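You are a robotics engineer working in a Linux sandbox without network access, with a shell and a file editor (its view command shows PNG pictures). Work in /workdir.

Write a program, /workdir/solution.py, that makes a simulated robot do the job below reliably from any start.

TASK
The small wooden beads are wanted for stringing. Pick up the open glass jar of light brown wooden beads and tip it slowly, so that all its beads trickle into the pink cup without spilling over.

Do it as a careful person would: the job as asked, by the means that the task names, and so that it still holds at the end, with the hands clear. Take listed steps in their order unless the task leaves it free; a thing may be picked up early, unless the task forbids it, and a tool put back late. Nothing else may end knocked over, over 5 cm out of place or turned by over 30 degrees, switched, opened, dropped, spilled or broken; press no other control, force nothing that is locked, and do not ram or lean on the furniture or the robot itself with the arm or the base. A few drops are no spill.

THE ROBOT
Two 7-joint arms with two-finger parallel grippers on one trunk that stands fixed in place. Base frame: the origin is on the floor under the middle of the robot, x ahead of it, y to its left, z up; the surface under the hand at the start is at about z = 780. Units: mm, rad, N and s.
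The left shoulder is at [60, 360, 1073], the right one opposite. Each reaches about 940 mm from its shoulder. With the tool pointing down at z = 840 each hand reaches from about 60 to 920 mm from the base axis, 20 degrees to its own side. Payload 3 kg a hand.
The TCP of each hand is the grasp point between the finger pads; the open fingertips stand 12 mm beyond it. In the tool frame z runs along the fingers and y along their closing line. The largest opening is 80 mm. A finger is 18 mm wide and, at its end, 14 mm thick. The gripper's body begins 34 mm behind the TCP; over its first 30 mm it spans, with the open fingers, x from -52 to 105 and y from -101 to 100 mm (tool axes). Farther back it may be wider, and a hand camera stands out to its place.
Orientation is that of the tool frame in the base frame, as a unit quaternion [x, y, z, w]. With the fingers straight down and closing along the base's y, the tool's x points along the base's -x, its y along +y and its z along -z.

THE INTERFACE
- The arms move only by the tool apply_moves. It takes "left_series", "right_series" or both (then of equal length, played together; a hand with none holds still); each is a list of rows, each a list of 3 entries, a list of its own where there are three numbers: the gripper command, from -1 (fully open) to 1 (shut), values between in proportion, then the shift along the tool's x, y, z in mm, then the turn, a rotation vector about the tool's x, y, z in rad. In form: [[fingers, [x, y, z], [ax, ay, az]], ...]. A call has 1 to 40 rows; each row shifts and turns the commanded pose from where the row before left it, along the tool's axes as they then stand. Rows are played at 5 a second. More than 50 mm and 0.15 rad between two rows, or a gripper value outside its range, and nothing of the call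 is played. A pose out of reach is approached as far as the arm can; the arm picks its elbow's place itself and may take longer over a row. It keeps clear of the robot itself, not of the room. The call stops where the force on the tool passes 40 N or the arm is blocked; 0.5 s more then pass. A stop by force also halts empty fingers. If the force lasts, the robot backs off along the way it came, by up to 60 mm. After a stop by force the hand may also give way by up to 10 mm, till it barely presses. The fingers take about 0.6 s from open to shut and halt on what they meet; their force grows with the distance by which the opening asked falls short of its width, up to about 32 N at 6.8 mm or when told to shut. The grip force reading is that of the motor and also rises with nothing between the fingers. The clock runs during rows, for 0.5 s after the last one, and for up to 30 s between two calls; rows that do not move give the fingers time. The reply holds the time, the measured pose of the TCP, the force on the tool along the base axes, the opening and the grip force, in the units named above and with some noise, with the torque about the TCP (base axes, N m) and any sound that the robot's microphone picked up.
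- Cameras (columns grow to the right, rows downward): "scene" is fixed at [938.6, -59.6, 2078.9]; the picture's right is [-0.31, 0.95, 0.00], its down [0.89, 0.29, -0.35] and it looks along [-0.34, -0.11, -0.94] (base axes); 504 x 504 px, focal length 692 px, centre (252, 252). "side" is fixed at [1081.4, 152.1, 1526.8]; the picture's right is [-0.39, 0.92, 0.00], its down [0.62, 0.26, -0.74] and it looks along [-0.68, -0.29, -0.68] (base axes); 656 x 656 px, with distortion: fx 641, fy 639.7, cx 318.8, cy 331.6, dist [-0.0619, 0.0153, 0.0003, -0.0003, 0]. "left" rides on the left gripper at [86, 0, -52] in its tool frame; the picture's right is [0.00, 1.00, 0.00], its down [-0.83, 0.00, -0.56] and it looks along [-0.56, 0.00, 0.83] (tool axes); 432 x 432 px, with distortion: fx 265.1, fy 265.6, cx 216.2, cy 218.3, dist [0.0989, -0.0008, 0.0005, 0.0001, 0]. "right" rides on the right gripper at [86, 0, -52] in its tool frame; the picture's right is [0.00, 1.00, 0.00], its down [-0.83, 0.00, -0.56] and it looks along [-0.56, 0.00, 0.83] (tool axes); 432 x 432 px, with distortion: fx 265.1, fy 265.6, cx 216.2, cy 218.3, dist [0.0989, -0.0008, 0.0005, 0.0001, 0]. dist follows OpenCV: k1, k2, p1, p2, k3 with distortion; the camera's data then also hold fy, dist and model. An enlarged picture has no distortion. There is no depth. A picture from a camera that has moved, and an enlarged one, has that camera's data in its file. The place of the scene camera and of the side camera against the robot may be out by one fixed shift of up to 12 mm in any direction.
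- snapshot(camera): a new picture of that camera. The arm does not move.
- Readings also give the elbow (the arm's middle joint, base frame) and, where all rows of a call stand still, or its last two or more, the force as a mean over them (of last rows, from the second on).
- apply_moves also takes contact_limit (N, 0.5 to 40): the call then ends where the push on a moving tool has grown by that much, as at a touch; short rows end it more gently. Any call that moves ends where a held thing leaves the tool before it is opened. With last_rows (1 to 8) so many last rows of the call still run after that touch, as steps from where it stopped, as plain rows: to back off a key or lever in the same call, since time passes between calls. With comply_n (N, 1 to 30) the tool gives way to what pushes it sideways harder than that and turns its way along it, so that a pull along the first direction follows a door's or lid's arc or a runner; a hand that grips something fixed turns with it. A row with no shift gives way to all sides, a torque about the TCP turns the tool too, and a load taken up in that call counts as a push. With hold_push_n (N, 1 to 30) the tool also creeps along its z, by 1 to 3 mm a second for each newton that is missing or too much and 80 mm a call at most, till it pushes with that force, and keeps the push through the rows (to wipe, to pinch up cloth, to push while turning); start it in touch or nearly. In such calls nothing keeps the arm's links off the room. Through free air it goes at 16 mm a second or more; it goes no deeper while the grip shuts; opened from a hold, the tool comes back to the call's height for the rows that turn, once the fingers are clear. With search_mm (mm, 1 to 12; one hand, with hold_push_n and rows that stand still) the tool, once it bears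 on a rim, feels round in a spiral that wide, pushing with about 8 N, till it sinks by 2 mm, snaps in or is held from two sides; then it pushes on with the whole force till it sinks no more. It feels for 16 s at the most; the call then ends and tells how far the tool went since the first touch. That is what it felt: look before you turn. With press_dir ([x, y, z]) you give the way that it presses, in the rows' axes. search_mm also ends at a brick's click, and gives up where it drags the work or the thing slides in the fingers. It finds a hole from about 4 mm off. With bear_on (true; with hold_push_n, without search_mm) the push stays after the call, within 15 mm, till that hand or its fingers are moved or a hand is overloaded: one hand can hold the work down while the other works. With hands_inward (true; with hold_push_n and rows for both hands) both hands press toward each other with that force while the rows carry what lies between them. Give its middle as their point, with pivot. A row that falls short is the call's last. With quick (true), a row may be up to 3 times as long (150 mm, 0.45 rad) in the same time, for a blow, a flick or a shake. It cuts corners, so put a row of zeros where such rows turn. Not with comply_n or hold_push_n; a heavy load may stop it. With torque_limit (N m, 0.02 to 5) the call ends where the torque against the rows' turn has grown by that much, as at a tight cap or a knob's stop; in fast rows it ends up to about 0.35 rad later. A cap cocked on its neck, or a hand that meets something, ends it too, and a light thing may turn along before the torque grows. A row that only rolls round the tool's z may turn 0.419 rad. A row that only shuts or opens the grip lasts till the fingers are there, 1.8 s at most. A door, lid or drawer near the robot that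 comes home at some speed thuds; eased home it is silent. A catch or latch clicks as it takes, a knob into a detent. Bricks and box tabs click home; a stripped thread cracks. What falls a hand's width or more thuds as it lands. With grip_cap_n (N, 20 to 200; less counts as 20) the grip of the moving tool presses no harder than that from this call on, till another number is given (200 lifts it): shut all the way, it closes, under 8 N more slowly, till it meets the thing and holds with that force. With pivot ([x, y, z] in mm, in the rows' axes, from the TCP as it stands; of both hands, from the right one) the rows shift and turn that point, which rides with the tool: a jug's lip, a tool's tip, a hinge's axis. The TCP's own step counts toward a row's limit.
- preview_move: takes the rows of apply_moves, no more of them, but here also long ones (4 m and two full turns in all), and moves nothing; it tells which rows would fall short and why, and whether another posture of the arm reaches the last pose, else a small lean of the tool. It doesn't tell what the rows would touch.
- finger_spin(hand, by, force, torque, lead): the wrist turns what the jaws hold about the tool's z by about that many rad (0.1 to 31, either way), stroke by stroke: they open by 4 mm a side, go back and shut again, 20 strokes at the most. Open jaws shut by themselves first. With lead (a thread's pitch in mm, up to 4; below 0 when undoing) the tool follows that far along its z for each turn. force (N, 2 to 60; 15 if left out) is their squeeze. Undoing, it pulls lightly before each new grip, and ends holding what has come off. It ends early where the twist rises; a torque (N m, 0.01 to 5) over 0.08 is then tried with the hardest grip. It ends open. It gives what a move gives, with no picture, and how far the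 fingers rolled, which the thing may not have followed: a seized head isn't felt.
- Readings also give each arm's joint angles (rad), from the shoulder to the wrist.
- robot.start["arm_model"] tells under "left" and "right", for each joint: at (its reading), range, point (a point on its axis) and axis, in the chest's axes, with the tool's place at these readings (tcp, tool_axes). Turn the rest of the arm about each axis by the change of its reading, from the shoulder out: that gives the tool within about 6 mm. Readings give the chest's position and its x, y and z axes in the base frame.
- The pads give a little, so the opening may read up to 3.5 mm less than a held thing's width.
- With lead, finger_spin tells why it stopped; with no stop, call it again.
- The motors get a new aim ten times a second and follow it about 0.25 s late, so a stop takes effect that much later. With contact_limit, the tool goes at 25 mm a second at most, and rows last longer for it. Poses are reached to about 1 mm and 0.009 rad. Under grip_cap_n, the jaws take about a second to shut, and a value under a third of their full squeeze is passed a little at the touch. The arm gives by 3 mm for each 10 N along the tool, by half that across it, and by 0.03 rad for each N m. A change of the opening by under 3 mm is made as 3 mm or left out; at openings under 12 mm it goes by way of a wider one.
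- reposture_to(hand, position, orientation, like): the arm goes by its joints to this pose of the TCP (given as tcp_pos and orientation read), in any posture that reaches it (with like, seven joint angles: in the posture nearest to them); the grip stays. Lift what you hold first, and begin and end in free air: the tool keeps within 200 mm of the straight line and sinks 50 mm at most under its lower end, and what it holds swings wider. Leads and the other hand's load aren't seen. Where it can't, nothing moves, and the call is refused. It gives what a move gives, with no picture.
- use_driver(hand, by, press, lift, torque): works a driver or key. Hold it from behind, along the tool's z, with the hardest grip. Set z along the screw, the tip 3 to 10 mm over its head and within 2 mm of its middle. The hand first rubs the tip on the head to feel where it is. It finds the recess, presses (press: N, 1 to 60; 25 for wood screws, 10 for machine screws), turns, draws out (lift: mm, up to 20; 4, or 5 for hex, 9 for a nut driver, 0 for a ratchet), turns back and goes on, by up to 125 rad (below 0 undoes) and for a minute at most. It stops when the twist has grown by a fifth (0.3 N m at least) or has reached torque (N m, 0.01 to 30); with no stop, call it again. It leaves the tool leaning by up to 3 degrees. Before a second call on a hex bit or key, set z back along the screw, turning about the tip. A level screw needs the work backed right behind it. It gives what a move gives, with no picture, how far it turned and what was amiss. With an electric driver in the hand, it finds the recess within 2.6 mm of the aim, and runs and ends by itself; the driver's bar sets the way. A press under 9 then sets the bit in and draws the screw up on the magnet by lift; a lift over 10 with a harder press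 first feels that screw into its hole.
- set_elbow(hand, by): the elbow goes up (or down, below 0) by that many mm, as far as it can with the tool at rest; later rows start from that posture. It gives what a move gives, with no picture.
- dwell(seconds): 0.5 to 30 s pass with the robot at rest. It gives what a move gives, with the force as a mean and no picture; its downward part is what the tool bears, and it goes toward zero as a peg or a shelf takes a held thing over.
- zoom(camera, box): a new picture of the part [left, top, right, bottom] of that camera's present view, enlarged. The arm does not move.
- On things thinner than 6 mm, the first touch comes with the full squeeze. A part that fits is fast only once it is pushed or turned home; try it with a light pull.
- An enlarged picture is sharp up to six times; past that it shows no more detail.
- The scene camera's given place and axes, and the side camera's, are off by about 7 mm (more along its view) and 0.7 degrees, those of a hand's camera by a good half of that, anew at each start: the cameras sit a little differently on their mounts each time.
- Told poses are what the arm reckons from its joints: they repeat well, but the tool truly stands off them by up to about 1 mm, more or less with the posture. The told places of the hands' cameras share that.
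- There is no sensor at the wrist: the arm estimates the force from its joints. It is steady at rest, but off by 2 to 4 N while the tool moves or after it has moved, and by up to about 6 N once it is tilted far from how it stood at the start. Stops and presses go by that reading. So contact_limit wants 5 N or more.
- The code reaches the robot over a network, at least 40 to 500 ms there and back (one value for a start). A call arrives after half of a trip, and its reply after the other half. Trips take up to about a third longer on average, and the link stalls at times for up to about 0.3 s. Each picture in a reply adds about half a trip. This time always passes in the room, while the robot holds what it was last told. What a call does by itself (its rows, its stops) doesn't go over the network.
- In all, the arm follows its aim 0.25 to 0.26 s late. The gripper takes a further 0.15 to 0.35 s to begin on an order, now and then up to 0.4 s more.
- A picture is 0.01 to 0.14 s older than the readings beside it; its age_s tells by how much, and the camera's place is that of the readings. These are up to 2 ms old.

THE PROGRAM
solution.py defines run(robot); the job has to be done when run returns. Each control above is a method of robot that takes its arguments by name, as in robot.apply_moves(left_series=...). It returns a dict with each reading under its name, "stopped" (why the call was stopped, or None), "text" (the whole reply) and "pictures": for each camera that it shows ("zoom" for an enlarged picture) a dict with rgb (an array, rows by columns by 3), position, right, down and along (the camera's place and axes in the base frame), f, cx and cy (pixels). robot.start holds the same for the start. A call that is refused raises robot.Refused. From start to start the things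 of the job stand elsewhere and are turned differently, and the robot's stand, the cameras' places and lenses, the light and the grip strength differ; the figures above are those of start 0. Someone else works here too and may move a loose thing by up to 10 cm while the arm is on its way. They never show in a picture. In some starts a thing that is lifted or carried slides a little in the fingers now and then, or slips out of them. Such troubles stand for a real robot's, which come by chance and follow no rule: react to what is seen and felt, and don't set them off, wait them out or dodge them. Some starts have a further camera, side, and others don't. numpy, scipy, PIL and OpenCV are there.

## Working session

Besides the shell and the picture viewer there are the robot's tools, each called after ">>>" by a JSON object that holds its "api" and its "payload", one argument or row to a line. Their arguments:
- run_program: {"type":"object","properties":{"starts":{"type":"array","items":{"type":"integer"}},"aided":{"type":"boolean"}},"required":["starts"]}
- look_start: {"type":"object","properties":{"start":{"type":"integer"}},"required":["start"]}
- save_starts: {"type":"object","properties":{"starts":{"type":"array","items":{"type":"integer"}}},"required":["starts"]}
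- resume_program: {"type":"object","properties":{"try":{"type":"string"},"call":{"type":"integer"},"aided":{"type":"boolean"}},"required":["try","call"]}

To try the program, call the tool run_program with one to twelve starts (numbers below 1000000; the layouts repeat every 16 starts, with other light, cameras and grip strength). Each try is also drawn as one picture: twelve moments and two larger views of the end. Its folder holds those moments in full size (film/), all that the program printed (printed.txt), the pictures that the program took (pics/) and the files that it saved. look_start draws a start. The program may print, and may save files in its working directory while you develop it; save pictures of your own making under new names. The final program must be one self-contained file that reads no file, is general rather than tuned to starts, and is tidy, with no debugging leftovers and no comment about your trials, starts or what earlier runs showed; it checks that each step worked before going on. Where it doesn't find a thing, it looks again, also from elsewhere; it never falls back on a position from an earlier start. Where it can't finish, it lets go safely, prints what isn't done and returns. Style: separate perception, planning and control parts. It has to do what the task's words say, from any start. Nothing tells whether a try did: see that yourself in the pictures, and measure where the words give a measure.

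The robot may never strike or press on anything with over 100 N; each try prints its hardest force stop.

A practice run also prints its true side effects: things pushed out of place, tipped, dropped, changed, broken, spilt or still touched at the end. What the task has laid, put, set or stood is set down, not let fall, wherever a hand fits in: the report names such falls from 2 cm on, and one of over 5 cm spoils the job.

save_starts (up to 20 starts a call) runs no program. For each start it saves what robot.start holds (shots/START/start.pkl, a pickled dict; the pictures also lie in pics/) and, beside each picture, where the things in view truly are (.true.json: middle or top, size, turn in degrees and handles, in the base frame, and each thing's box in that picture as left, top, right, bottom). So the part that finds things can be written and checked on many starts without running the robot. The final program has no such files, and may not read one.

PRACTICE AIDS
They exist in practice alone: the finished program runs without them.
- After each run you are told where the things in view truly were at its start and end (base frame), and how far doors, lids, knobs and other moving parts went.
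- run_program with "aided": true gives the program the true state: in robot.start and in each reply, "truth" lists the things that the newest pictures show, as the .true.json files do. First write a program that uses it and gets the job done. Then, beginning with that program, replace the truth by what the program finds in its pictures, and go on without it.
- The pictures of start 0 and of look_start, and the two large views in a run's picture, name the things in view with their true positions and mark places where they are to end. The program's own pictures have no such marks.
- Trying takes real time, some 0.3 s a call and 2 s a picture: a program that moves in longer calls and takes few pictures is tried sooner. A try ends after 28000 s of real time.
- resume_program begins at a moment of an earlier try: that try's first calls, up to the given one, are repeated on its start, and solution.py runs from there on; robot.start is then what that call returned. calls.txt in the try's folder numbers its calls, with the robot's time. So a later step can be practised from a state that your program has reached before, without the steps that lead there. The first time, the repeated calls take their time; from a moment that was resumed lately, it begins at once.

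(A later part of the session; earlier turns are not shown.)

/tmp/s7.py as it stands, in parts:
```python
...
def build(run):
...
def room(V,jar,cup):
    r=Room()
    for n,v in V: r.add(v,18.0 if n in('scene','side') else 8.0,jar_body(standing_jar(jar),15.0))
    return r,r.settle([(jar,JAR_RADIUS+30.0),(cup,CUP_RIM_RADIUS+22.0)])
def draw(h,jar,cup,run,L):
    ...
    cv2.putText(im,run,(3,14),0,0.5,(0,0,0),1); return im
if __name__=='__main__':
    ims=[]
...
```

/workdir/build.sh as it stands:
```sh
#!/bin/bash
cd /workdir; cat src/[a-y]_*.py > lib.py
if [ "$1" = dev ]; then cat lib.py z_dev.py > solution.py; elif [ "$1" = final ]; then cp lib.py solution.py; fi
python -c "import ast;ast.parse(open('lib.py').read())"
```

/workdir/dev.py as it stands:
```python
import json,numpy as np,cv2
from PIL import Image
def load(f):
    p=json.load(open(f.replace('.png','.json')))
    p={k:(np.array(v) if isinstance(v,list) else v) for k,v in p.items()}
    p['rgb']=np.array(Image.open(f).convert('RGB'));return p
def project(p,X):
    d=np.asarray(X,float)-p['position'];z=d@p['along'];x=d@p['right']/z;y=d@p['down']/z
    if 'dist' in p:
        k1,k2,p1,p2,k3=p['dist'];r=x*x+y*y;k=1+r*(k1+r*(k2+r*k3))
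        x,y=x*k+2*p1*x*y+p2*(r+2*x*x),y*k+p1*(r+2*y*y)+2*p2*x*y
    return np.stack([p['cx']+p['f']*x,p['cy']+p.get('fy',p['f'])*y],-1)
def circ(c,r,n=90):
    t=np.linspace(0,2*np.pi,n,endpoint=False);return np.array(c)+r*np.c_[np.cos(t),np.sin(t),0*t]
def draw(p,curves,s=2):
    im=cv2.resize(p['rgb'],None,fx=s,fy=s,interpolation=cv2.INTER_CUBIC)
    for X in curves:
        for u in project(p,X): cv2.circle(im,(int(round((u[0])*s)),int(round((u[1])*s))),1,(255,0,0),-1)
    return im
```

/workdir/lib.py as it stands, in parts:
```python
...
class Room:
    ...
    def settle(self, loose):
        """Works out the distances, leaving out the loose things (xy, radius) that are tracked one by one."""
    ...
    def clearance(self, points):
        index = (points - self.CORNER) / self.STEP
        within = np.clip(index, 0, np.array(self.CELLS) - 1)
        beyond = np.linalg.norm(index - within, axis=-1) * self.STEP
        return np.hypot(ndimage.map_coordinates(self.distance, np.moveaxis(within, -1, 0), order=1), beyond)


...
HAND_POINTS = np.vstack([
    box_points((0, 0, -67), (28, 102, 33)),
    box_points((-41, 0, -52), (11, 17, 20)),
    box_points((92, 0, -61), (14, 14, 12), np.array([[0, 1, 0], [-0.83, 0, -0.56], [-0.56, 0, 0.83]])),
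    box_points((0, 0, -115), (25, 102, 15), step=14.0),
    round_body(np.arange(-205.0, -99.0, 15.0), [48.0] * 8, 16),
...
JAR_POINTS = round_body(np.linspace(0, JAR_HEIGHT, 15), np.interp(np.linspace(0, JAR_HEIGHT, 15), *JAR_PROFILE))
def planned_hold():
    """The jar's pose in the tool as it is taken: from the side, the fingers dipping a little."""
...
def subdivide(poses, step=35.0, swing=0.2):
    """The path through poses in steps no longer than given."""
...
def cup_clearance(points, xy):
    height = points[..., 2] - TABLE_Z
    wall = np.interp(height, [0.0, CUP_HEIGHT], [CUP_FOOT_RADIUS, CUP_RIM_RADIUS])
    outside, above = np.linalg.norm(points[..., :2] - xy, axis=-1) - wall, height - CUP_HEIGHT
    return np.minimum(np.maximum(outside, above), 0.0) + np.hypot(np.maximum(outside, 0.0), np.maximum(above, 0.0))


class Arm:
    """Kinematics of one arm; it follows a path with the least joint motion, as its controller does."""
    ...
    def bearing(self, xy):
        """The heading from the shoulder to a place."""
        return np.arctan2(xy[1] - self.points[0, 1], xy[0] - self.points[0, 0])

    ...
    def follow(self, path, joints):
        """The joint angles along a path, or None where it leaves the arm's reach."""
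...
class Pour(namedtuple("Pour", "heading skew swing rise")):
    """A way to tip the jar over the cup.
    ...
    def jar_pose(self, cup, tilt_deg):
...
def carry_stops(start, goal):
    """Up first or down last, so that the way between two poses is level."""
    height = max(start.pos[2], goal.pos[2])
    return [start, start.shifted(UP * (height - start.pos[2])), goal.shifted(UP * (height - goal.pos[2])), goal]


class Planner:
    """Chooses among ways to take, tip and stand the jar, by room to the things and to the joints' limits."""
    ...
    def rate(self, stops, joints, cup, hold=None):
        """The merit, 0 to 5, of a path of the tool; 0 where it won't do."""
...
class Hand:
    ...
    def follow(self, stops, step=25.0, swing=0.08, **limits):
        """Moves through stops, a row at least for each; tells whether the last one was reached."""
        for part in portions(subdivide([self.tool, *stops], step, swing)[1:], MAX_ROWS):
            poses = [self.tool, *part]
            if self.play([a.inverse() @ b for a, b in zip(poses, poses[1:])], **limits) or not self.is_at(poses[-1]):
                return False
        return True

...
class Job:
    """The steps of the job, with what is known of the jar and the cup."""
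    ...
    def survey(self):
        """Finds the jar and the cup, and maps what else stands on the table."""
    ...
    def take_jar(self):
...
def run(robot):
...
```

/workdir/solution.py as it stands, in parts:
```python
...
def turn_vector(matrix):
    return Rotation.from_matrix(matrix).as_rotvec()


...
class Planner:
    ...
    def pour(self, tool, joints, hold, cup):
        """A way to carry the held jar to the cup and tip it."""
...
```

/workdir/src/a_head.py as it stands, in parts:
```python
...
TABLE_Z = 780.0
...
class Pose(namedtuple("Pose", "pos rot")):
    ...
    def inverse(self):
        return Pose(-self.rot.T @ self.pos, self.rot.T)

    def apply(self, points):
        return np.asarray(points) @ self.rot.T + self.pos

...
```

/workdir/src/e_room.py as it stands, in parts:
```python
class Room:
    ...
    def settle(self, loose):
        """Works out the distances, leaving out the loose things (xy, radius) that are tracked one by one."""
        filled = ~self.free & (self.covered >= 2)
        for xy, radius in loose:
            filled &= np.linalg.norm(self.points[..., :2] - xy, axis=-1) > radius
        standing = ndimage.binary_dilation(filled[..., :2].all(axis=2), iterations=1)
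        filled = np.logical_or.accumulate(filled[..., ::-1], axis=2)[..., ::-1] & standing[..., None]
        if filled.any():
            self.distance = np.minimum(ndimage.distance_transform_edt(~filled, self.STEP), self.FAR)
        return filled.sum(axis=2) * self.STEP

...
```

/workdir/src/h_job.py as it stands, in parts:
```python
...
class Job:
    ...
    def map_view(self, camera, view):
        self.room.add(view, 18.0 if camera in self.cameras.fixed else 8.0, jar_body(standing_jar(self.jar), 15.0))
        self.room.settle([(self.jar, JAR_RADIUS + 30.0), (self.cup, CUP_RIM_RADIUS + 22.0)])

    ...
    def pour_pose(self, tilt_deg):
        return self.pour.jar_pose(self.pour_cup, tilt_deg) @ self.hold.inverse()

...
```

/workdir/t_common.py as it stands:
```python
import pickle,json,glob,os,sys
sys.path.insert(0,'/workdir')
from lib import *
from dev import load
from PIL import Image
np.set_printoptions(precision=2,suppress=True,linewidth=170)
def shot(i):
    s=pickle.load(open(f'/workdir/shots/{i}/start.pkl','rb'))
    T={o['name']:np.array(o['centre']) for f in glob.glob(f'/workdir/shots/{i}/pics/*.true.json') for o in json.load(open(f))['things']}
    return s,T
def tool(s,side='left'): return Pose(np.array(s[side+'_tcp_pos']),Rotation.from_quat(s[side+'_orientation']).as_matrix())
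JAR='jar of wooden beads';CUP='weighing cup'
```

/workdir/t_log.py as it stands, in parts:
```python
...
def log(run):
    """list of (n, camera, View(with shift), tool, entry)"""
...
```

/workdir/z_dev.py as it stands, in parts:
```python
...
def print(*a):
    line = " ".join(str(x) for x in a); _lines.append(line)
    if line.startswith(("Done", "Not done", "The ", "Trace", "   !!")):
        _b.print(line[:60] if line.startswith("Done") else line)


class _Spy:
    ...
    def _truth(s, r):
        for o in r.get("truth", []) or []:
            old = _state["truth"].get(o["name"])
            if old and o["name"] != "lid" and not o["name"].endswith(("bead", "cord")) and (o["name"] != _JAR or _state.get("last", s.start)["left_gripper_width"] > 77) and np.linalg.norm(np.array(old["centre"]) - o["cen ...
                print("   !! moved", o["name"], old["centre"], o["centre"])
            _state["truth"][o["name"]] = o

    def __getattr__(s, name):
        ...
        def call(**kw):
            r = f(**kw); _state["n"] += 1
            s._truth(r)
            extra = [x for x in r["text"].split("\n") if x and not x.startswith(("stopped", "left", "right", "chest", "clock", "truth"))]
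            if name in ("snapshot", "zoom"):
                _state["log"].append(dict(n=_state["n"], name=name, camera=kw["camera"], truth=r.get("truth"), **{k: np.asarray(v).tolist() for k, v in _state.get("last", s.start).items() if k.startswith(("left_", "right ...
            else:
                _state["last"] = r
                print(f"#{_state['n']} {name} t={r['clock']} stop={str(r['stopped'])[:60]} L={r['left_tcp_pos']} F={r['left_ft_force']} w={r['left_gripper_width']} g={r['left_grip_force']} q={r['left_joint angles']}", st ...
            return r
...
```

View /workdir/view/m1.png

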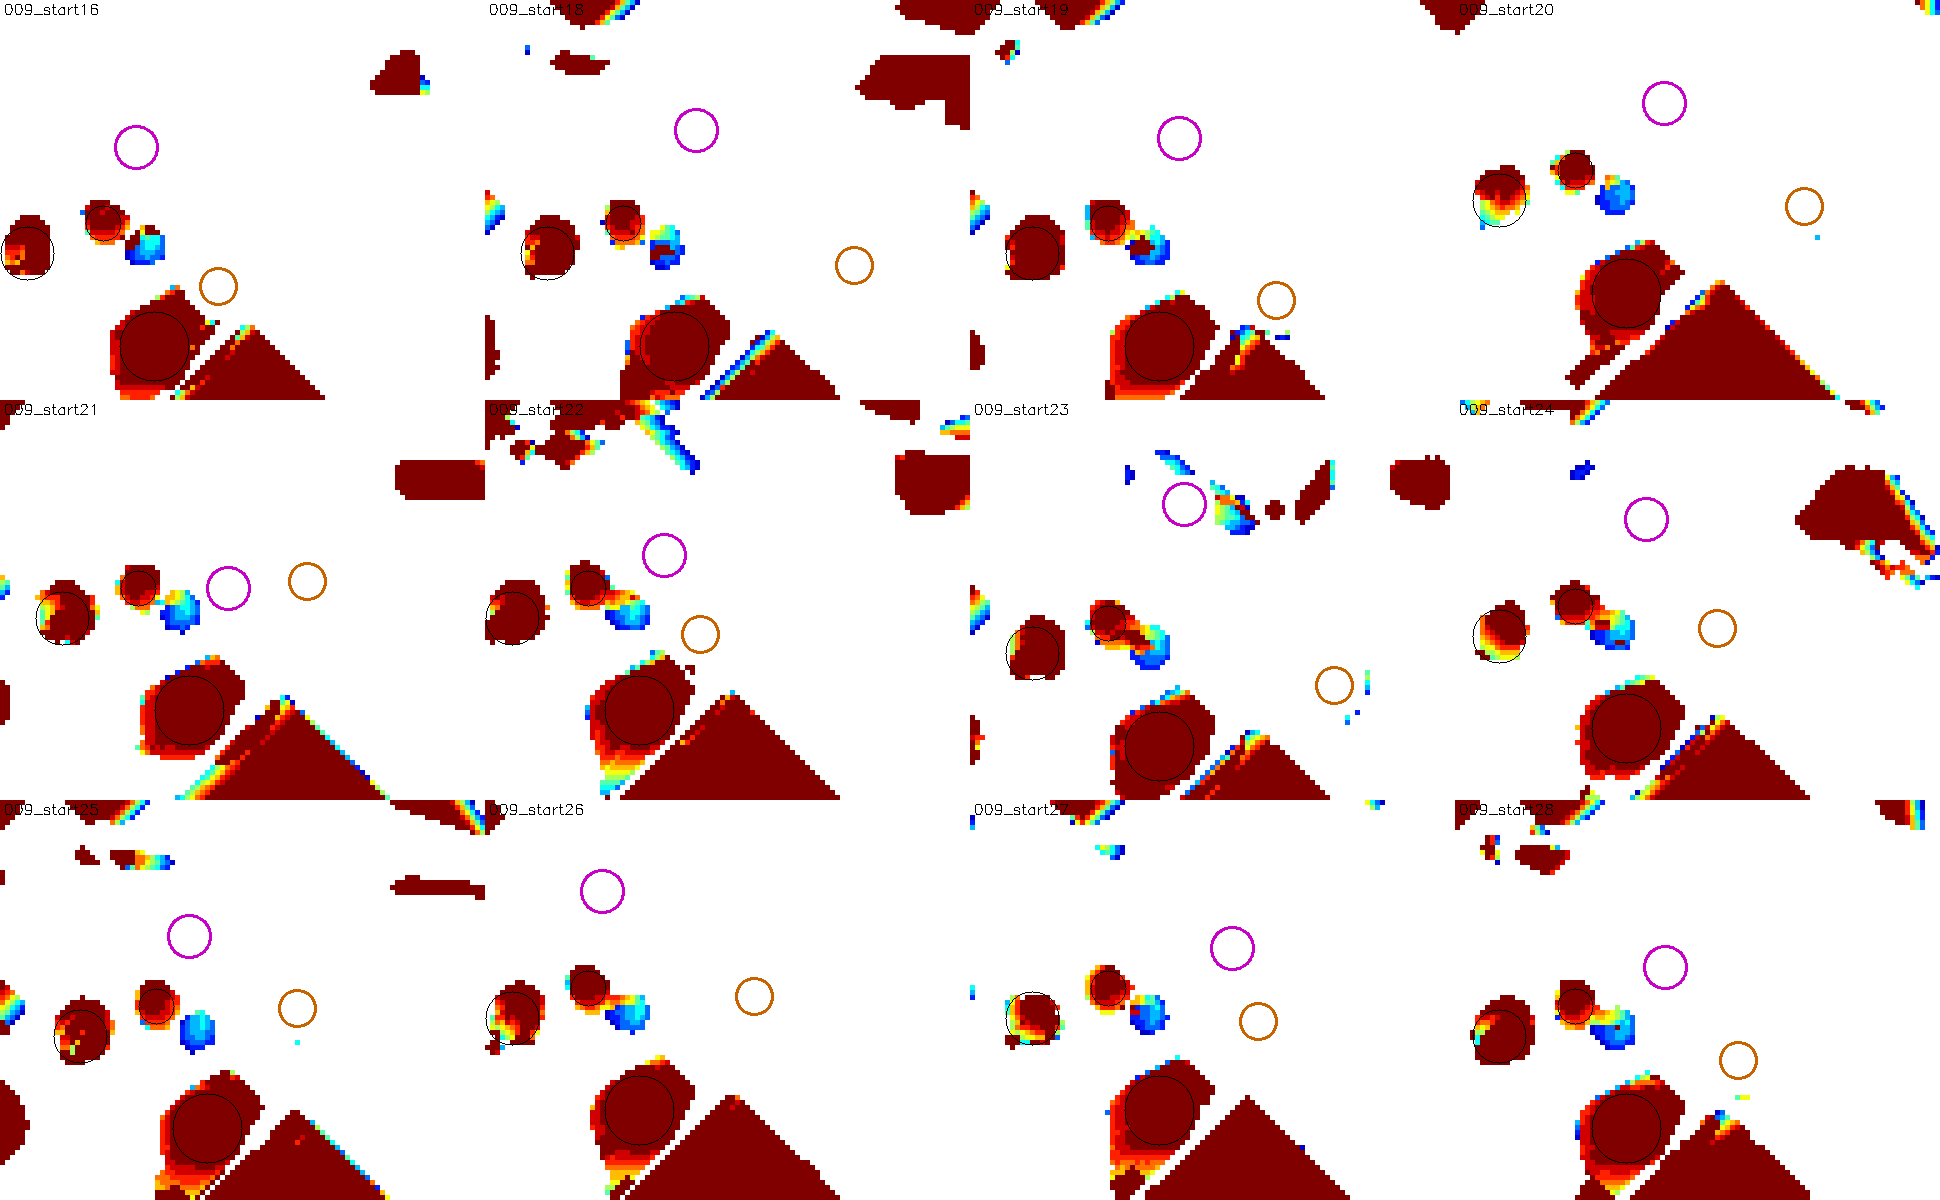

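```bash
cd /workdir && cat > /tmp/s8.py <<'E'
import sys; sys.path.insert(0,"/workdir"); sys.path.insert(0,"/tmp")
from s7 import *
from multiprocessing import Pool
def terms(pl,stops,joints,cup,hold):
    path=subdivide(stops); shape=np.vstack([HAND_POINTS,hold.apply(JAR_POINTS)])
    points=np.array([p.apply(shape) for p in path])
    kc=cup_clearance(points,cup).min()+6; kt=points[:,:len(HAND_POINTS),2].min()-TABLE_Z+12
    track=pl.arm.follow(path,joints)
    if track is None: return None
    spine=np.array([pl.arm.spine(j) for j in track[::2]])
    m=pl.room.clearance(points); i,j=np.unravel_index(m.argmin(),m.shape)
    mg=np.minimum(track-pl.arm.limits[:,0],pl.arm.limits[:,1]-track).min(axis=0)
    return f"cup {kc:.0f} table {kt:.0f} spinecup {cup_clearance(spine,cup).min()-70:.0f} room {m.min():.0f}@{points[i,j].round()} step {i}/{len(path)} spineroom {pl.room.clearance(spine).min()-70:.0f} margin {mg.min():.2f} q{mg.argmin()+1}"
def one(run):
    V,jar,cup,L=build(run); r,_=room(V,jar,cup)
    s,_=shot(int(run.split('start')[1])); pl=Planner(Arm(s,'left'),r)
    e=[e for e in L if e['cam']=='left' and e['raw']['left_gripper_width']<77][1]
    tool,joints,hold=e['tool'],np.array(e['raw']['left_joint angles']),planned_hold()
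    out=run
    for rise in(0,45,90):
        res=[]
        for o,sk,sw in itertools.product((-20,-35,-50,-65,-80),(-25,-35,-45,-55,-65),(-10,-35,-60,-85,-110)):
            p=Pour(pl.arm.bearing(cup)+np.radians(o),np.radians(sk),np.radians(sw),rise)
            t=[p.jar_pose(cup,x)@hold.inverse() for x in np.linspace(0,150,20)]; st=carry_stops(tool,t[0])+t[1:]
            res.append((pl.rate(st,joints,cup,hold),o,sk,sw,st))
        res.sort(key=lambda r:-r[0])
        for x in res[:2]: out+=f"\n  rise {rise} {x[0]:.2f} {x[1:4]} {terms(pl,x[4],joints,cup,hold)} n={sum(r[0]>0 for r in res)}"
    return out
if __name__=='__main__':
    for o in Pool(2).map(one,sys.argv[1:]): print(o)
E
python /tmp/s8.py 009_start{16,18,22,24,26,28} 008_start{13,9}
```

```text
009_start16
  rise 0 4.36 (-50, -25, -35) cup 20 table 58 spinecup 142 room 30@[ 841. -117.  821.] step 0/29 spineroom 84 margin 0.15 q6 n=18
  rise 0 3.86 (-65, -25, -10) cup 20 table 58 spinecup 142 room 18@[ 714. -194.  910.] step 9/29 spineroom 84 margin 0.16 q2 n=18
  rise 45 4.42 (-65, -25, -10) cup 20 table 58 spinecup 145 room 24@[ 700. -191.  915.] step 8/30 spineroom 84 margin 0.18 q7 n=18
  rise 45 4.34 (-50, -25, -35) cup 20 table 58 spinecup 145 room 30@[ 841. -117.  821.] step 0/30 spineroom 84 margin 0.14 q7 n=18
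  rise 90 4.29 (-65, -25, -10) cup 20 table 58 spinecup 142 room 25@[ 701. -188.  910.] step 8/31 spineroom 84 margin 0.12 q7 n=24
  rise 90 3.94 (-20, -65, -60) cup 11 table 45 spinecup 124 room 22@[ 649. -271.  906.] step 24/31 spineroom 80 margin 0.19 q5 n=24
009_start18
  rise 0 4.98 (-80, -35, -110) cup 20 table 55 spinecup 142 room 66@[708. -99. 910.] step 11/32 spineroom 84 margin 0.58 q6 n=36
  rise 0 4.98 (-50, -45, -110) cup 20 table 52 spinecup 134 room 79@[ 607. -161.  902.] step 22/31 spineroom 84 margin 0.44 q6 n=36
  rise 45 4.98 (-80, -35, -110) cup 20 table 55 spinecup 139 room 69@[ 611. -172.  910.] step 22/33 spineroom 84 margin 0.56 q6 n=32
  rise 45 4.98 (-50, -45, -110) cup 20 table 52 spinecup 137 room 79@[ 607. -161.  904.] step 23/32 spineroom 84 margin 0.42 q6 n=32
  rise 90 4.98 (-80, -35, -110) cup 20 table 55 spinecup 142 room 71@[ 611. -172.  922.] step 23/34 spineroom 84 margin 0.55 q6 n=49
  rise 90 4.98 (-50, -45, -110) cup 20 table 52 spinecup 134 room 79@[ 607. -161.  906.] step 24/33 spineroom 84 margin 0.41 q6 n=49
009_start22
  rise 0 4.45 (-65, -25, -10) cup 20 table 58 spinecup 145 room 24@[767. -90. 886.] step 0/26 spineroom 36 margin 0.19 q7 n=22
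  rise 0 4.33 (-50, -55, -60) cup 13 table 49 spinecup 131 room 20@[ 642. -214.  909.] step 18/24 spineroom 84 margin 0.37 q6 n=22
  rise 45 4.35 (-50, -55, -60) cup 15 table 49 spinecup 130 room 20@[ 642. -214.  909.] step 19/25 spineroom 82 margin 0.36 q6 n=22
  rise 45 4.21 (-35, -55, -60) cup 15 table 49 spinecup 131 room 24@[767. -90. 886.] step 0/26 spineroom 84 margin 0.19 q6 n=22
  rise 90 4.56 (-35, -65, -60) cup 11 table 45 spinecup 124 room 24@[767. -90. 886.] step 0/27 spineroom 80 margin 0.42 q6 n=38
  rise 90 4.56 (-50, -65, -35) cup 11 table 45 spinecup 125 room 24@[767. -90. 886.] step 0/26 spineroom 82 margin 0.48 q6 n=38
009_start24
  rise 0 4.98 (-80, -35, -110) cup 20 table 55 spinecup 139 room 51@[ 603. -205.  896.] step 15/27 spineroom 80 margin 0.57 q6 n=31
  rise 0 4.98 (-50, -45, -110) cup 20 table 52 spinecup 134 room 64@[ 593. -196.  903.] step 17/27 spineroom 39 margin 0.42 q6 n=31
  rise 45 4.98 (-80, -35, -110) cup 20 table 55 spinecup 142 room 52@[ 603. -205.  913.] step 16/28 spineroom 80 margin 0.55 q6 n=30
  rise 45 4.98 (-50, -45, -110) cup 20 table 52 spinecup 137 room 65@[ 593. -196.  911.] step 18/28 spineroom 60 margin 0.40 q6 n=30
  rise 90 4.98 (-80, -35, -110) cup 20 table 55 spinecup 139 room 56@[ 598. -208.  923.] step 17/29 spineroom 80 margin 0.54 q6 n=47
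  rise 90 4.98 (-65, -45, -85) cup 20 table 52 spinecup 134 room 63@[ 598. -195.  919.] step 18/29 spineroom 47 margin 0.42 q6 n=47
009_start26
  rise 0 4.24 (-50, -25, -35) cup 20 table 58 spinecup 145 room 34@[ 616. -208.  864.] step 9/30 spineroom 84 margin 0.10 q6 n=20
  rise 0 4.06 (-20, -55, -110) cup 13 table 49 spinecup 131 room 25@[ 557. -302.  908.] step 19/30 spineroom 84 margin 0.17 q6 n=20
  rise 45 4.12 (-20, -55, -110) cup 15 table 49 spinecup 130 room 26@[ 555. -308.  912.] step 20/31 spineroom 82 margin 0.16 q6 n=14
  rise 45 4.07 (-35, -55, -85) cup 15 table 49 spinecup 130 room 20@[ 560. -309.  908.] step 19/31 spineroom 82 margin 0.26 q6 n=14
  rise 90 4.93 (-50, -45, -110) cup 20 table 52 spinecup 134 room 21@[ 563. -306.  914.] step 19/33 spineroom 79 margin 0.39 q6 n=28
  rise 90 4.75 (-65, -45, -85) cup 20 table 52 spinecup 134 room 20@[ 569. -318.  922.] step 18/33 spineroom 84 margin 0.38 q6 n=28
009_start28
  rise 0 4.91 (-50, -45, -110) cup 20 table 32 spinecup 134 room 24@[816.  58. 847.] step 0/27 spineroom 80 margin 0.47 q6 n=32
  rise 0 4.91 (-65, -45, -85) cup 20 table 32 spinecup 134 room 24@[816.  58. 847.] step 0/27 spineroom 80 margin 0.50 q6 n=32
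  rise 45 4.92 (-80, -35, -110) cup 20 table 32 spinecup 142 room 24@[816.  58. 847.] step 0/30 spineroom 54 margin 0.56 q4 n=31
  rise 45 4.91 (-80, -45, -60) cup 20 table 32 spinecup 137 room 24@[816.  58. 847.] step 0/30 spineroom 43 margin 0.45 q4 n=31
  rise 90 4.92 (-80, -35, -110) cup 20 table 32 spinecup 139 room 24@[816.  58. 847.] step 0/31 spineroom 80 margin 0.59 q4 n=46
  rise 90 4.91 (-80, -45, -60) cup 20 table 32 spinecup 134 room 24@[816.  58. 847.] step 0/31 spineroom 78 margin 0.47 q6 n=46
008_start13
  rise 0 4.38 (-50, -25, -35) cup 20 table 58 spinecup 145 room 32@[770. 119. 821.] step 0/28 spineroom 69 margin 0.16 q6 n=18
  rise 0 4.31 (-65, -25, -10) cup 20 table 58 spinecup 145 room 32@[770. 119. 821.] step 0/28 spineroom 24 margin 0.17 q2 n=18
  rise 45 4.38 (-65, -25, -10) cup 20 table 58 spinecup 142 room 32@[770. 119. 821.] step 0/29 spineroom 48 margin 0.16 q7 n=19
  rise 45 4.36 (-50, -25, -35) cup 20 table 58 spinecup 142 room 32@[770. 119. 821.] step 0/29 spineroom 84 margin 0.15 q7 n=19
  rise 90 4.25 (-65, -25, -10) cup 20 table 58 spinecup 145 room 32@[770. 119. 821.] step 0/30 spineroom 82 margin 0.11 q7 n=25
  rise 90 4.01 (-20, -65, -60) cup 11 table 45 spinecup 125 room 31@[ 734. -186.  917.] step 24/30 spineroom 82 margin 0.18 q5 n=25
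008_start9
  rise 0 4.33 (-65, -25, -10) cup 20 table 58 spinecup 145 room 24@[723.  65. 866.] step 4/28 spineroom 31 margin 0.14 q7 n=31
  rise 0 3.71 (-35, -55, -60) cup 13 table 49 spinecup 130 room 17@[ 626. -169.  908.] step 20/27 spineroom 82 margin 0.20 q5 n=31
  rise 45 3.79 (-35, -55, -60) cup 15 table 49 spinecup 131 room 17@[ 626. -169.  908.] step 21/28 spineroom 84 margin 0.21 q5 n=30
  rise 45 3.54 (-20, -55, -85) cup 15 table 49 spinecup 131 room 16@[ 626. -169.  908.] step 21/28 spineroom 84 margin 0.16 q6 n=30
  rise 90 3.84 (-20, -65, -60) cup 11 table 45 spinecup 124 room 23@[ 621. -166.  917.] step 23/29 spineroom 80 margin 0.17 q5 n=47
  rise 90 3.79 (-35, -55, -60) cup 15 table 49 spinecup 130 room 17@[ 626. -169.  908.] step 22/29 spineroom 82 margin 0.20 q6 n=47
```

```bash
cd /workdir && for s in 18 24; do grep -B7 -A3 "plan pour" runs/009_start$s/dev.txt | cut -c1-200; done; grep -n "def pour" -A16 runs/009_start18/solution.py | head -30
```

```text
#20 apply_moves t=30.2 stop=None L=[773.4, 218.6, 841.7] F=[-5.8, 0.6, 1.6] w=80.1 g=0.0 q=[-0.009, 0.808, 0.044, 1.717, 1.904, 0.993, 0.588] 
   [21] find_standing_jar: reach 140.0 [776.5 214.2] score 1.08 err [0.5 0.2] (0.8s)
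#22 apply_moves t=33.5 stop=None L=[773.4, 218.6, 841.9] F=[-5.7, 0.4, 1.6] w=70.2 g=25.9 q=[-0.009, 0.806, 0.044, 1.717, 1.904, 0.993, 0.588] 
   [23] measure_hold: score 0.47 slide [ 0.  -0.2 -0.9] pivot 0.1 tilt 0.1 true tilt 0 err(tool) [ 0.1 -0.5 -0.2] (1.5s)
#24 apply_moves t=37.1 stop=None L=[772.8, 219.0, 881.2] F=[-5.7, -2.6, -2.4] w=70.2 g=26.3 q=[-0.01, 0.719, 0.047, 1.763, 1.881, 0.976, 0.637] 
   [25] measure_hold: score 0.42 slide [ 0.  -0.2 -0.9] pivot 0.1 tilt 0.1 true tilt 0 err(tool) [-0.4 -0.5  0.7] (1.4s)
   merit 4.5
   plan pour: [-126.0, -45.0, -60.0, 90.0] (19.4s)
   [26] find_cup: [ 502.4 -100.2] share 0.96 err [-3.6  0.8] (0.1s)
#27 apply_moves t=60.7 stop=None L=[773.0, 218.2, 972.3] F=[-3.7, -2.4, -2.2] w=70.2 g=25.7 q=[-0.007, 0.541, 0.052, 1.82, 1.813, 0.939, 0.777] 
   [28] find_cup: [ 502.4 -100.3] share 0.96 err [-3.6  0.7] (0.1s)
#20 apply_moves t=30.9 stop=None L=[703.7, 5.8, 841.2] F=[5.0, 0.2, 1.9] w=80.0 g=0.0 q=[0.168, 0.927, 0.152, 1.52, 1.503, 1.122, 0.731] 
   [21] find_standing_jar: reach 140.0 [703.1  -0.2] score 1.07 err [ 0.1 -0.2] (1.0s)
#22 apply_moves t=34.5 stop=None L=[703.6, 5.5, 841.4] F=[4.9, 0.1, 1.9] w=69.3 g=23.1 q=[0.168, 0.927, 0.154, 1.522, 1.504, 1.122, 0.73] 
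   [23] measure_hold: score 0.53 slide [ 0.8 -0.1 -0.6] pivot 0.6 tilt 0.6 true tilt 0 err(tool) [ 0.5 -0.6  0.2] (1.8s)
#24 apply_moves t=38.5 stop=None L=[703.4, 6.2, 881.0] F=[4.8, 0.2, -1.3] w=69.3 g=23.1 q=[0.161, 0.841, 0.159, 1.569, 1.494, 1.122, 0.773] 
   [25] measure_hold: score 0.52 slide [ 0.8 -0.6  0. ] pivot 0.5 tilt 0.6 true tilt 0 err(tool) [ 0.8 -0.9 -0.1] (1.2s)
   merit 4.49
   plan pour: [-115.0, -45.0, -85.0, 90.0] (14.2s)
   [26] find_cup: [ 486.8 -142.7] share 1.00 err [ 2.8 -0.7] (0.1s)
#27 apply_moves t=57.0 stop=None L=[703.7, 6.7, 970.7] F=[3.9, 0.7, -1.2] w=69.3 g=22.7 q=[0.148, 0.67, 0.169, 1.632, 1.463, 1.131, 0.892] 
   [28] find_cup: [ 486.8 -142.9] share 1.00 err [ 2.8 -0.9] (0.1s)
633:    def pour(self, tool, joints, hold, cup):
634-        """A way to carry the held jar to the cup and tip it."""
635-        options = []
636-        for rise in (0.0, 45.0, 90.0):
637-            for offset, skew, swing in itertools.product((-20, -35, -50, -65, -80), (-25, -35, -45, -55, -65),
638-                                                         (-10, -35, -60, -85, -110)):
639-                pour = Pour(self.arm.bearing(cup) + np.radians(offset), np.radians(skew), np.radians(swing), rise)
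640-                tilts = [pour.jar_pose(cup, tilt) @ hold.inverse() for tilt in np.linspace(0.0, LAST_TILT_DEG, 20)]
641-                merit = self.rate(carry_stops(tool, tilts[0]) + tilts[1:], joints, cup, hold)
642-                options.append((merit * (1.0 - (rise + abs(skew + 45) - swing / 10) / 1000.0), pour))
643-            if max(option[0] for option in options) > self.GOOD_MERIT:
644-                break
645-        return self.best(options, "there is no way to tip the jar over the cup")
646-
647-    def place(self, tool, joints, hold, cup, home):
648-        """The jar's pose on the table, as near to its pose at home as there is room."""
649-        options = []
--
989:    def pour_pose(self, tilt_deg):
990-        return self.pour.jar_pose(self.pour_cup, tilt_deg) @ self.hold.inverse()
991-
992-    def tipping(self, goal_deg, rate_deg):
993-        """The tool's poses from the present tilt to another, rate_deg apart."""
994-        count = int(np.ceil(abs(goal_deg - self.tilt_deg) / rate_deg)) + 1
995-        return [self.pour_pose(tilt) for tilt in np.linspace(self.tilt_deg, goal_deg, count)]
996-
997-    def tilt_to(self, goal_deg, rate_deg):
998-        """Tips the jar by rate_deg a row."""
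999-        poses, self.tilt_deg = self.tipping(goal_deg, rate_deg), goal_deg
1000-        self.go(poses, "the jar could not be tipped", step=12.0, swing=0.12)
```

```bash
cd /workdir && cat > t_replay.py <<'E'
from t_common import *
class Stop(Exception): pass
class Fake:
    """replays the logged pictures/readings of a dev run"""
    class Refused(Exception): pass
    def __init__(s,run):
        d='/workdir/runs/'+run; s.L=json.load(open(d+'/log.json'))
        s.F=sorted(f for f in glob.glob(d+'/pics/*.png') if not os.path.basename(f).startswith('000')); s.i=0
        s.start=dict(shot(int(run.split('start')[1]))[0])
        s.start['pictures']={f[:-4].split('_')[-1]:load(f) for f in glob.glob(d+'/pics/000_*.png')}
    def snapshot(s,camera):
        l=s.L[s.i]; assert l['camera']==camera and l['name']=='snapshot',(l['camera'],camera); s.i+=1
        return {'pictures':{camera:load(s.F[s.i-1])}}
    def zoom(s,camera,box):
        l=s.L[s.i]; assert l['name']=='zoom'; s.i+=1
        return {'pictures':{'zoom':load(s.F[s.i-1])}}
    def apply_moves(s,**k): return dict(s.L[s.i],stopped=None)
    reposture_to=dwell=apply_moves
def upto_pour(run):
    job=Job(Fake(run)); job.survey(); job.take_jar(); return job
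E
cat > /tmp/s9.py <<'E'
import sys; sys.path.insert(0,"/workdir"); sys.path.insert(0,"/tmp")
from t_replay import *
from s8 import terms
from s7 import draw,log
from multiprocessing import Pool
def one(run):
    job=upto_pour(run); pl=job.planner; cup=job.cup; tool,joints,hold=job.hand.tool,job.hand.joints,job.hold
    out=run
    for rise in(0,90):
        res=[]
        for o,sk,sw in itertools.product((-20,-35,-50,-65,-80),(-25,-35,-45,-55,-65),(-10,-35,-60,-85,-110)):
            p=Pour(pl.arm.bearing(cup)+np.radians(o),np.radians(sk),np.radians(sw),rise)
            t=[p.jar_pose(cup,x)@hold.inverse() for x in np.linspace(0,150,20)]; st=carry_stops(tool,t[0])+t[1:]
            res.append((pl.rate(st,joints,cup,hold),o,sk,sw,st))
        res.sort(key=lambda r:-r[0])
        for x in res[:2]: out+=f"\n  rise {rise} {x[0]:.2f} {x[1:4]} {terms(pl,x[4],joints,cup,hold)} n={sum(r[0]>0 for r in res)}"
    return out,draw(job.room.settle([(job.jar,66),(job.cup,63.5)]),job.jar,cup,run,log(run))
if __name__=='__main__':
    R=Pool(2).map(one,sys.argv[1:])
    for o,_ in R: print(o)
    cv2.imwrite('/workdir/view/m1.png',np.hstack([r[1] for r in R]))
E
python /tmp/s9.py 009_start{18,24,26,22}
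```

```text
009_start18
  rise 0 3.09 (-65, -45, -110) cup 19 table 52 spinecup 136 room 2@[766. 152. 841.] step 2/32 spineroom 38 margin 0.65 q6 n=36
  rise 0 3.09 (-65, -45, -85) cup 19 table 52 spinecup 136 room 2@[766. 152. 841.] step 2/32 spineroom 38 margin 0.47 q6 n=36
  rise 90 4.98 (-80, -35, -110) cup 20 table 55 spinecup 141 room 29@[777. 179. 854.] step 0/34 spineroom 71 margin 0.54 q6 n=50
  rise 90 4.98 (-50, -45, -110) cup 20 table 52 spinecup 133 room 29@[777. 179. 854.] step 0/33 spineroom 84 margin 0.41 q6 n=50
009_start24
  rise 0 2.93 (-65, -45, -85) cup 20 table 52 spinecup 134 room 0@[677. -73. 820.] step 3/27 spineroom 48 margin 0.43 q6 n=31
  rise 0 2.93 (-65, -45, -110) cup 20 table 52 spinecup 134 room 0@[677. -73. 820.] step 3/27 spineroom 37 margin 0.63 q6 n=31
  rise 90 4.98 (-80, -35, -110) cup 20 table 55 spinecup 138 room 33@[685. -31. 820.] step 0/29 spineroom 51 margin 0.53 q6 n=47
  rise 90 4.98 (-65, -45, -85) cup 20 table 52 spinecup 134 room 33@[685. -31. 820.] step 0/29 spineroom 48 margin 0.41 q6 n=47
009_start26
  rise 0 2.98 (-50, -45, -110) cup 20 table 52 spinecup 137 room 0@[610. -50. 820.] step 4/30 spineroom -5 margin 0.45 q6 n=20
  rise 0 2.94 (-35, -55, -110) cup 13 table 48 spinecup 131 room 1@[614. -49. 820.] step 4/30 spineroom 34 margin 0.43 q6 n=20
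  rise 90 4.84 (-50, -45, -110) cup 20 table 52 spinecup 137 room 20@[ 565. -303.  914.] step 18/32 spineroom 51 margin 0.39 q6 n=28
  rise 90 4.72 (-65, -45, -85) cup 20 table 52 spinecup 134 room 19@[ 571. -314.  922.] step 18/33 spineroom 41 margin 0.38 q6 n=28
009_start22
  rise 0 3.44 (-65, -25, -10) cup 20 table 58 spinecup 144 room 11@[ 657. -144.  913.] step 13/26 spineroom 36 margin 0.18 q2 n=22
  rise 0 2.94 (-50, -45, -110) cup 20 table 53 spinecup 133 room 1@[ 649. -230.  886.] step 17/25 spineroom 84 margin 0.47 q6 n=22
  rise 90 3.00 (-65, -45, -85) cup 20 table 53 spinecup 136 room 0@[ 641. -230.  885.] step 20/28 spineroom 84 margin 0.45 q6 n=38
  rise 90 2.99 (-50, -45, -110) cup 20 table 53 spinecup 133 room 1@[ 649. -230.  886.] step 19/27 spineroom 84 margin 0.43 q6 n=38
```

View /workdir/view/m1.png

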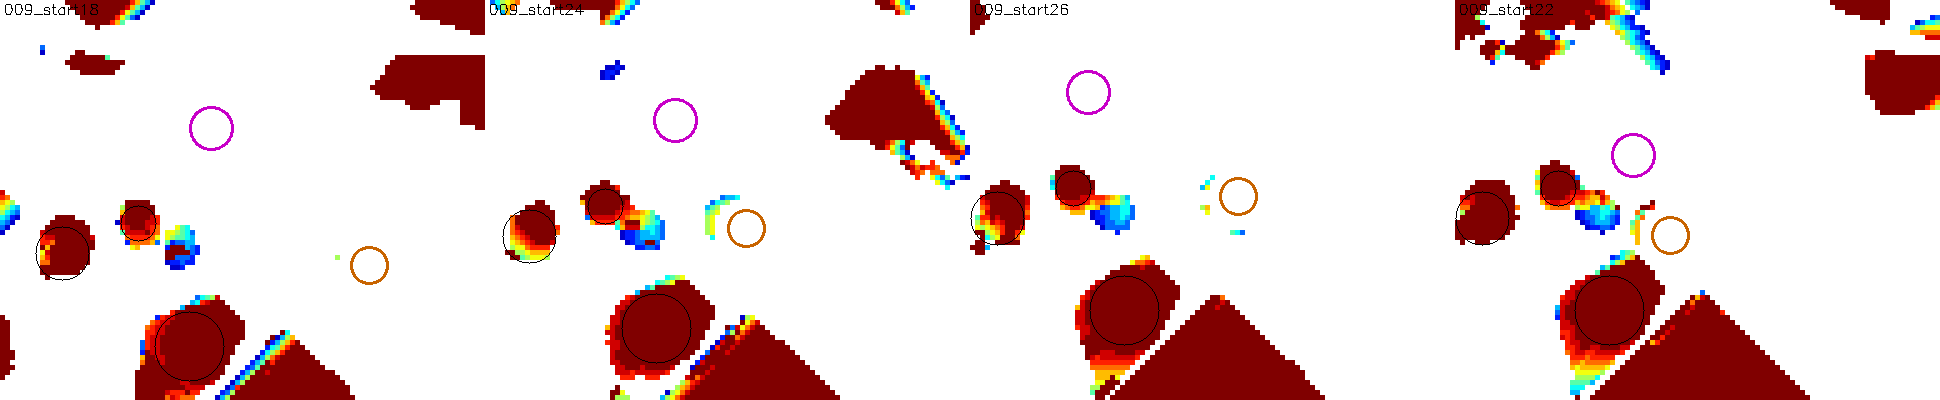

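```bash
cd /workdir && python - <<'E'
def sub(f,a,b):
    s=open(f).read(); assert s.count(a)==1,(f,a,s.count(a)); open(f,'w').write(s.replace(a,b))
sub('src/e_room.py',"        standing = ndimage.binary_dilation(filled[..., :2].all(axis=2), iterations=1)\n",
"        standing = ndimage.binary_dilation(ndimage.binary_opening(filled[..., :2].all(axis=2), np.ones((3, 3))))\n")
sub('src/h_job.py',"JAR_RADIUS + 30.0), (self.cup","JAR_RADIUS + 36.0), (self.cup")
E
./build.sh dev; cat > /tmp/s10.py <<'E'
import sys; sys.path.insert(0,"/workdir"); sys.path.insert(0,"/tmp")
from t_replay import *
from s8 import terms
from s7 import draw,log
from multiprocessing import Pool
def one(run):
    try: job=upto_pour(run)
    except Exception as e: return run+' '+repr(e),np.zeros((400,485,3),np.uint8)
    pl=job.planner; cup=job.cup; tool,joints,hold=job.hand.tool,job.hand.joints,job.hold
    p=pl.pour(tool,joints,hold,cup)
    t=[p.jar_pose(cup,x)@hold.inverse() for x in np.linspace(0,150,20)]; st=carry_stops(tool,t[0])+t[1:]
    out=f"{run} {np.degrees(p[:3]).round()} {p.rise} {pl.rate(st,joints,cup,hold):.2f} {terms(pl,st,joints,cup,hold)}"
    return out,draw(job.room.settle([(job.jar,72),(job.cup,63.5)]),job.jar,cup,run,log(run))
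if __name__=='__main__':
    R=Pool(2).map(one,sys.argv[1:])
    for o,_ in R: print(o)
    ims=[r[1] for r in R]
    while len(ims)%4: ims.append(ims[0]*0)
    cv2.imwrite('/workdir/view/m1.png',cv2.resize(np.vstack([np.hstack(ims[i:i+4]) for i in range(0,len(ims),4)]),None,fx=0.7,fy=0.7,interpolation=cv2.INTER_AREA))
E
python /tmp/s10.py 009_start{16,18,19,20,21,22,23,24,25,26,27} 008_start{6,7,8,9,10,13,14,15,17}
cat >> solution.py <<'E'

def run(robot):
    job = Job(robot); job.survey(); job.take_jar()
    hand = job.hand
    for o, sk, sw in ((-50,-25,-35),(-65,-25,-10),(-50,-45,-110),(-50,-45,-60),(-20,-25,-10)):
        job.pour = Pour(job.planner.arm.bearing(job.cup)+np.radians(o), np.radians(sk), np.radians(sw), 0.0); job.pour_cup = job.cup
        tilts = [job.pour_pose(t) for t in np.linspace(0, 150, 20)]
        stops = [hand.tool] + tilts
        rows = [[hand.fingers, (a.inverse() @ b).pos.tolist(), turn_vector((a.inverse() @ b).rot).tolist()] for a, b in zip(stops, stops[1:])]
        r = robot.preview_move(left_series=rows)
        _b.print((o, sk, sw), round(job.planner.rate(stops, hand.joints, job.cup, job.hold), 2), {k: v for k, v in r.items() if k != "truth" and not k.startswith(("right", "chest"))})
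E
```

```text
009_start16 Trouble("the left hand did not reach the jar's side")
009_start18 [-126.  -45.  -60.] 0.0 4.97 cup 19 table 52 spinecup 136 room 53@[ 709. -118.  910.] step 11/32 spineroom 84 margin 0.48 q6
009_start19 Trouble("the left hand did not reach the jar's side")
009_start20 Trouble("the left hand did not reach the jar's side")
009_start21 [-87. -55. -60.] 0.0 4.69 cup 14 table 48 spinecup 133 room 27@[748. -65. 892.] step 15/26 spineroom 71 margin 0.39 q6
009_start22 [-112.  -25.  -10.] 0.0 4.44 cup 20 table 58 spinecup 144 room 36@[805. -33. 893.] step 0/26 spineroom 36 margin 0.18 q2
009_start23 Trouble("the left hand did not reach the jar's side")
009_start24 Trouble("the left hand did not reach the jar's side")
009_start25 [-113.  -25.  -10.] 0.0 4.31 cup 20 table 57 spinecup 140 room 47@[637. -87. 830.] step 9/27 spineroom 39 margin 0.13 q7
009_start26 Trouble("the left hand did not reach the jar's side")
009_start27 [-117.  -45.  -60.] 0.0 4.98 cup 20 table 51 spinecup 134 room 74@[783.  71. 895.] step 6/27 spineroom 84 margin 0.52 q6
008_start6 Trouble("the left hand did not reach the jar's side")
008_start7 Trouble("the left hand did not reach the jar's side")
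008_start8 [-130.  -45.  -60.] 0.0 4.96 cup 19 table 52 spinecup 135 room 38@[ 694. -166.  863.] step 8/28 spineroom 83 margin 0.46 q6
008_start9 Trouble("the left hand did not reach the jar's side")
008_start10 Trouble("the left hand did not reach the jar's side")
008_start13 Trouble("the left hand did not reach the jar's side")
008_start14 Trouble("the left hand did not reach the jar's side")
008_start15 Trouble("the left hand did not reach the jar's side")
008_start17 Trouble("the left hand did not reach the jar's side")
```

>>> {"api": "run_program", "payload": {
  "starts": [26],
  "aided": true
}}

```text
start 26: the program ran to its end; ended at 35 s after 30 calls; force stops 0; side effects: jar wood is still touched; picture: runs/010_start26/film.png
truly, at the start (base frame, mm): jar of wooden beads middle [639.0, 14.0, 829.0], turned -81.0 degrees; weighing cup middle [429.0, -290.0, 818.0], turned -44.0 degrees; lid middle [622.0, -318.0, 874.0], turned -135.0 degrees; jar of turquoise glass beads middle [622.0, -318.0, 829.0], turned -135.0 degrees; water jug middle [682.0, -470.0, 852.0], turned -45.0 degrees
truly, at the end (base frame, mm): jar of wooden beads middle [639.0, 14.0, 869.0], turned -81.0 degrees; weighing cup middle [429.0, -290.0, 818.0], turned -44.0 degrees; start key of the ultrasonic cleaner middle [808.0, -158.0, 831.0], slid to -0.0 (shut 0.0, open 2.0); lid middle [672.0, -233.0, 787.0], turned -135.0 degrees; bead scale tare button middle [894.0, -31.0, 803.0], slid to -0.0 (shut 0.0, open 2.0); ultrasonic cleaner middle [867.0, -216.0, 833.0], turned -135.0 degrees; lid middle [622.0, -318.0, 874.0], turned -135.0 degrees; lid of the ultrasonic cleaner middle [876.0, -225.0, 890.0], turned to -0.0 degrees (shut 0.0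, open 102.0); jar of turquoise glass beads middle [622.0, -318.0, 829.0], turned -135.0 degrees; bead scale middle [993.0, -53.0, 793.0], turned -135.0 degrees
truly, parts that move: bead scale tare button slides from 0 (shut) to 2 (open) mm: -0 at the start, -0 to -0 on the way, -0 at the end; start key of the ultrasonic cleaner slides from 0 (shut) to 2 (open) mm: -0 at the start, -0 to -0 on the way, -0 at the end; lid of the ultrasonic cleaner turns from 0 (shut) to 102 (open) degrees: -0 at the start, -0 to -0 on the way, -0 at the end
(-50, -25, -35) 4.24 {'stopped': None, 'text': 'every row is in reach', 'every row is in reach': '', 'pictures': {}}
(-65, -25, -10) 2.64 {'stopped': None, 'text': 'every row is in reach', 'every row is in reach': '', 'pictures': {}}
(-50, -45, -110) 3.98 {'stopped': None, 'text': 'every row is in reach', 'every row is in reach': '', 'pictures': {}}
(-50, -45, -60) 0.0 {'stopped': None, 'text': 'every row is in reach', 'every row is in reach': '', 'pictures': {}}
(-20, -25, -10) 0.0 {'stopped': None, 'text': 'left hand would fall short: row 20 (row 20: joint 7 at its end (1 is at the shoulder); short by 10.0 mm and 0.14 rad; no clear posture reaches the last pose from here; it does with the tool turned by [0.0, -0.157, -0.506] rad about the base axes)', 'left hand would fall short': 'row 20 (row 20: joint 7 at its end (1 is at the shoulder); short by 10.0 mm and 0.14 rad; no clear posture reaches the last pose from here; it does with the tool turned by [0.0, -0.157, -0.506] rad about the base axes)', 'pictures': {}}
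```

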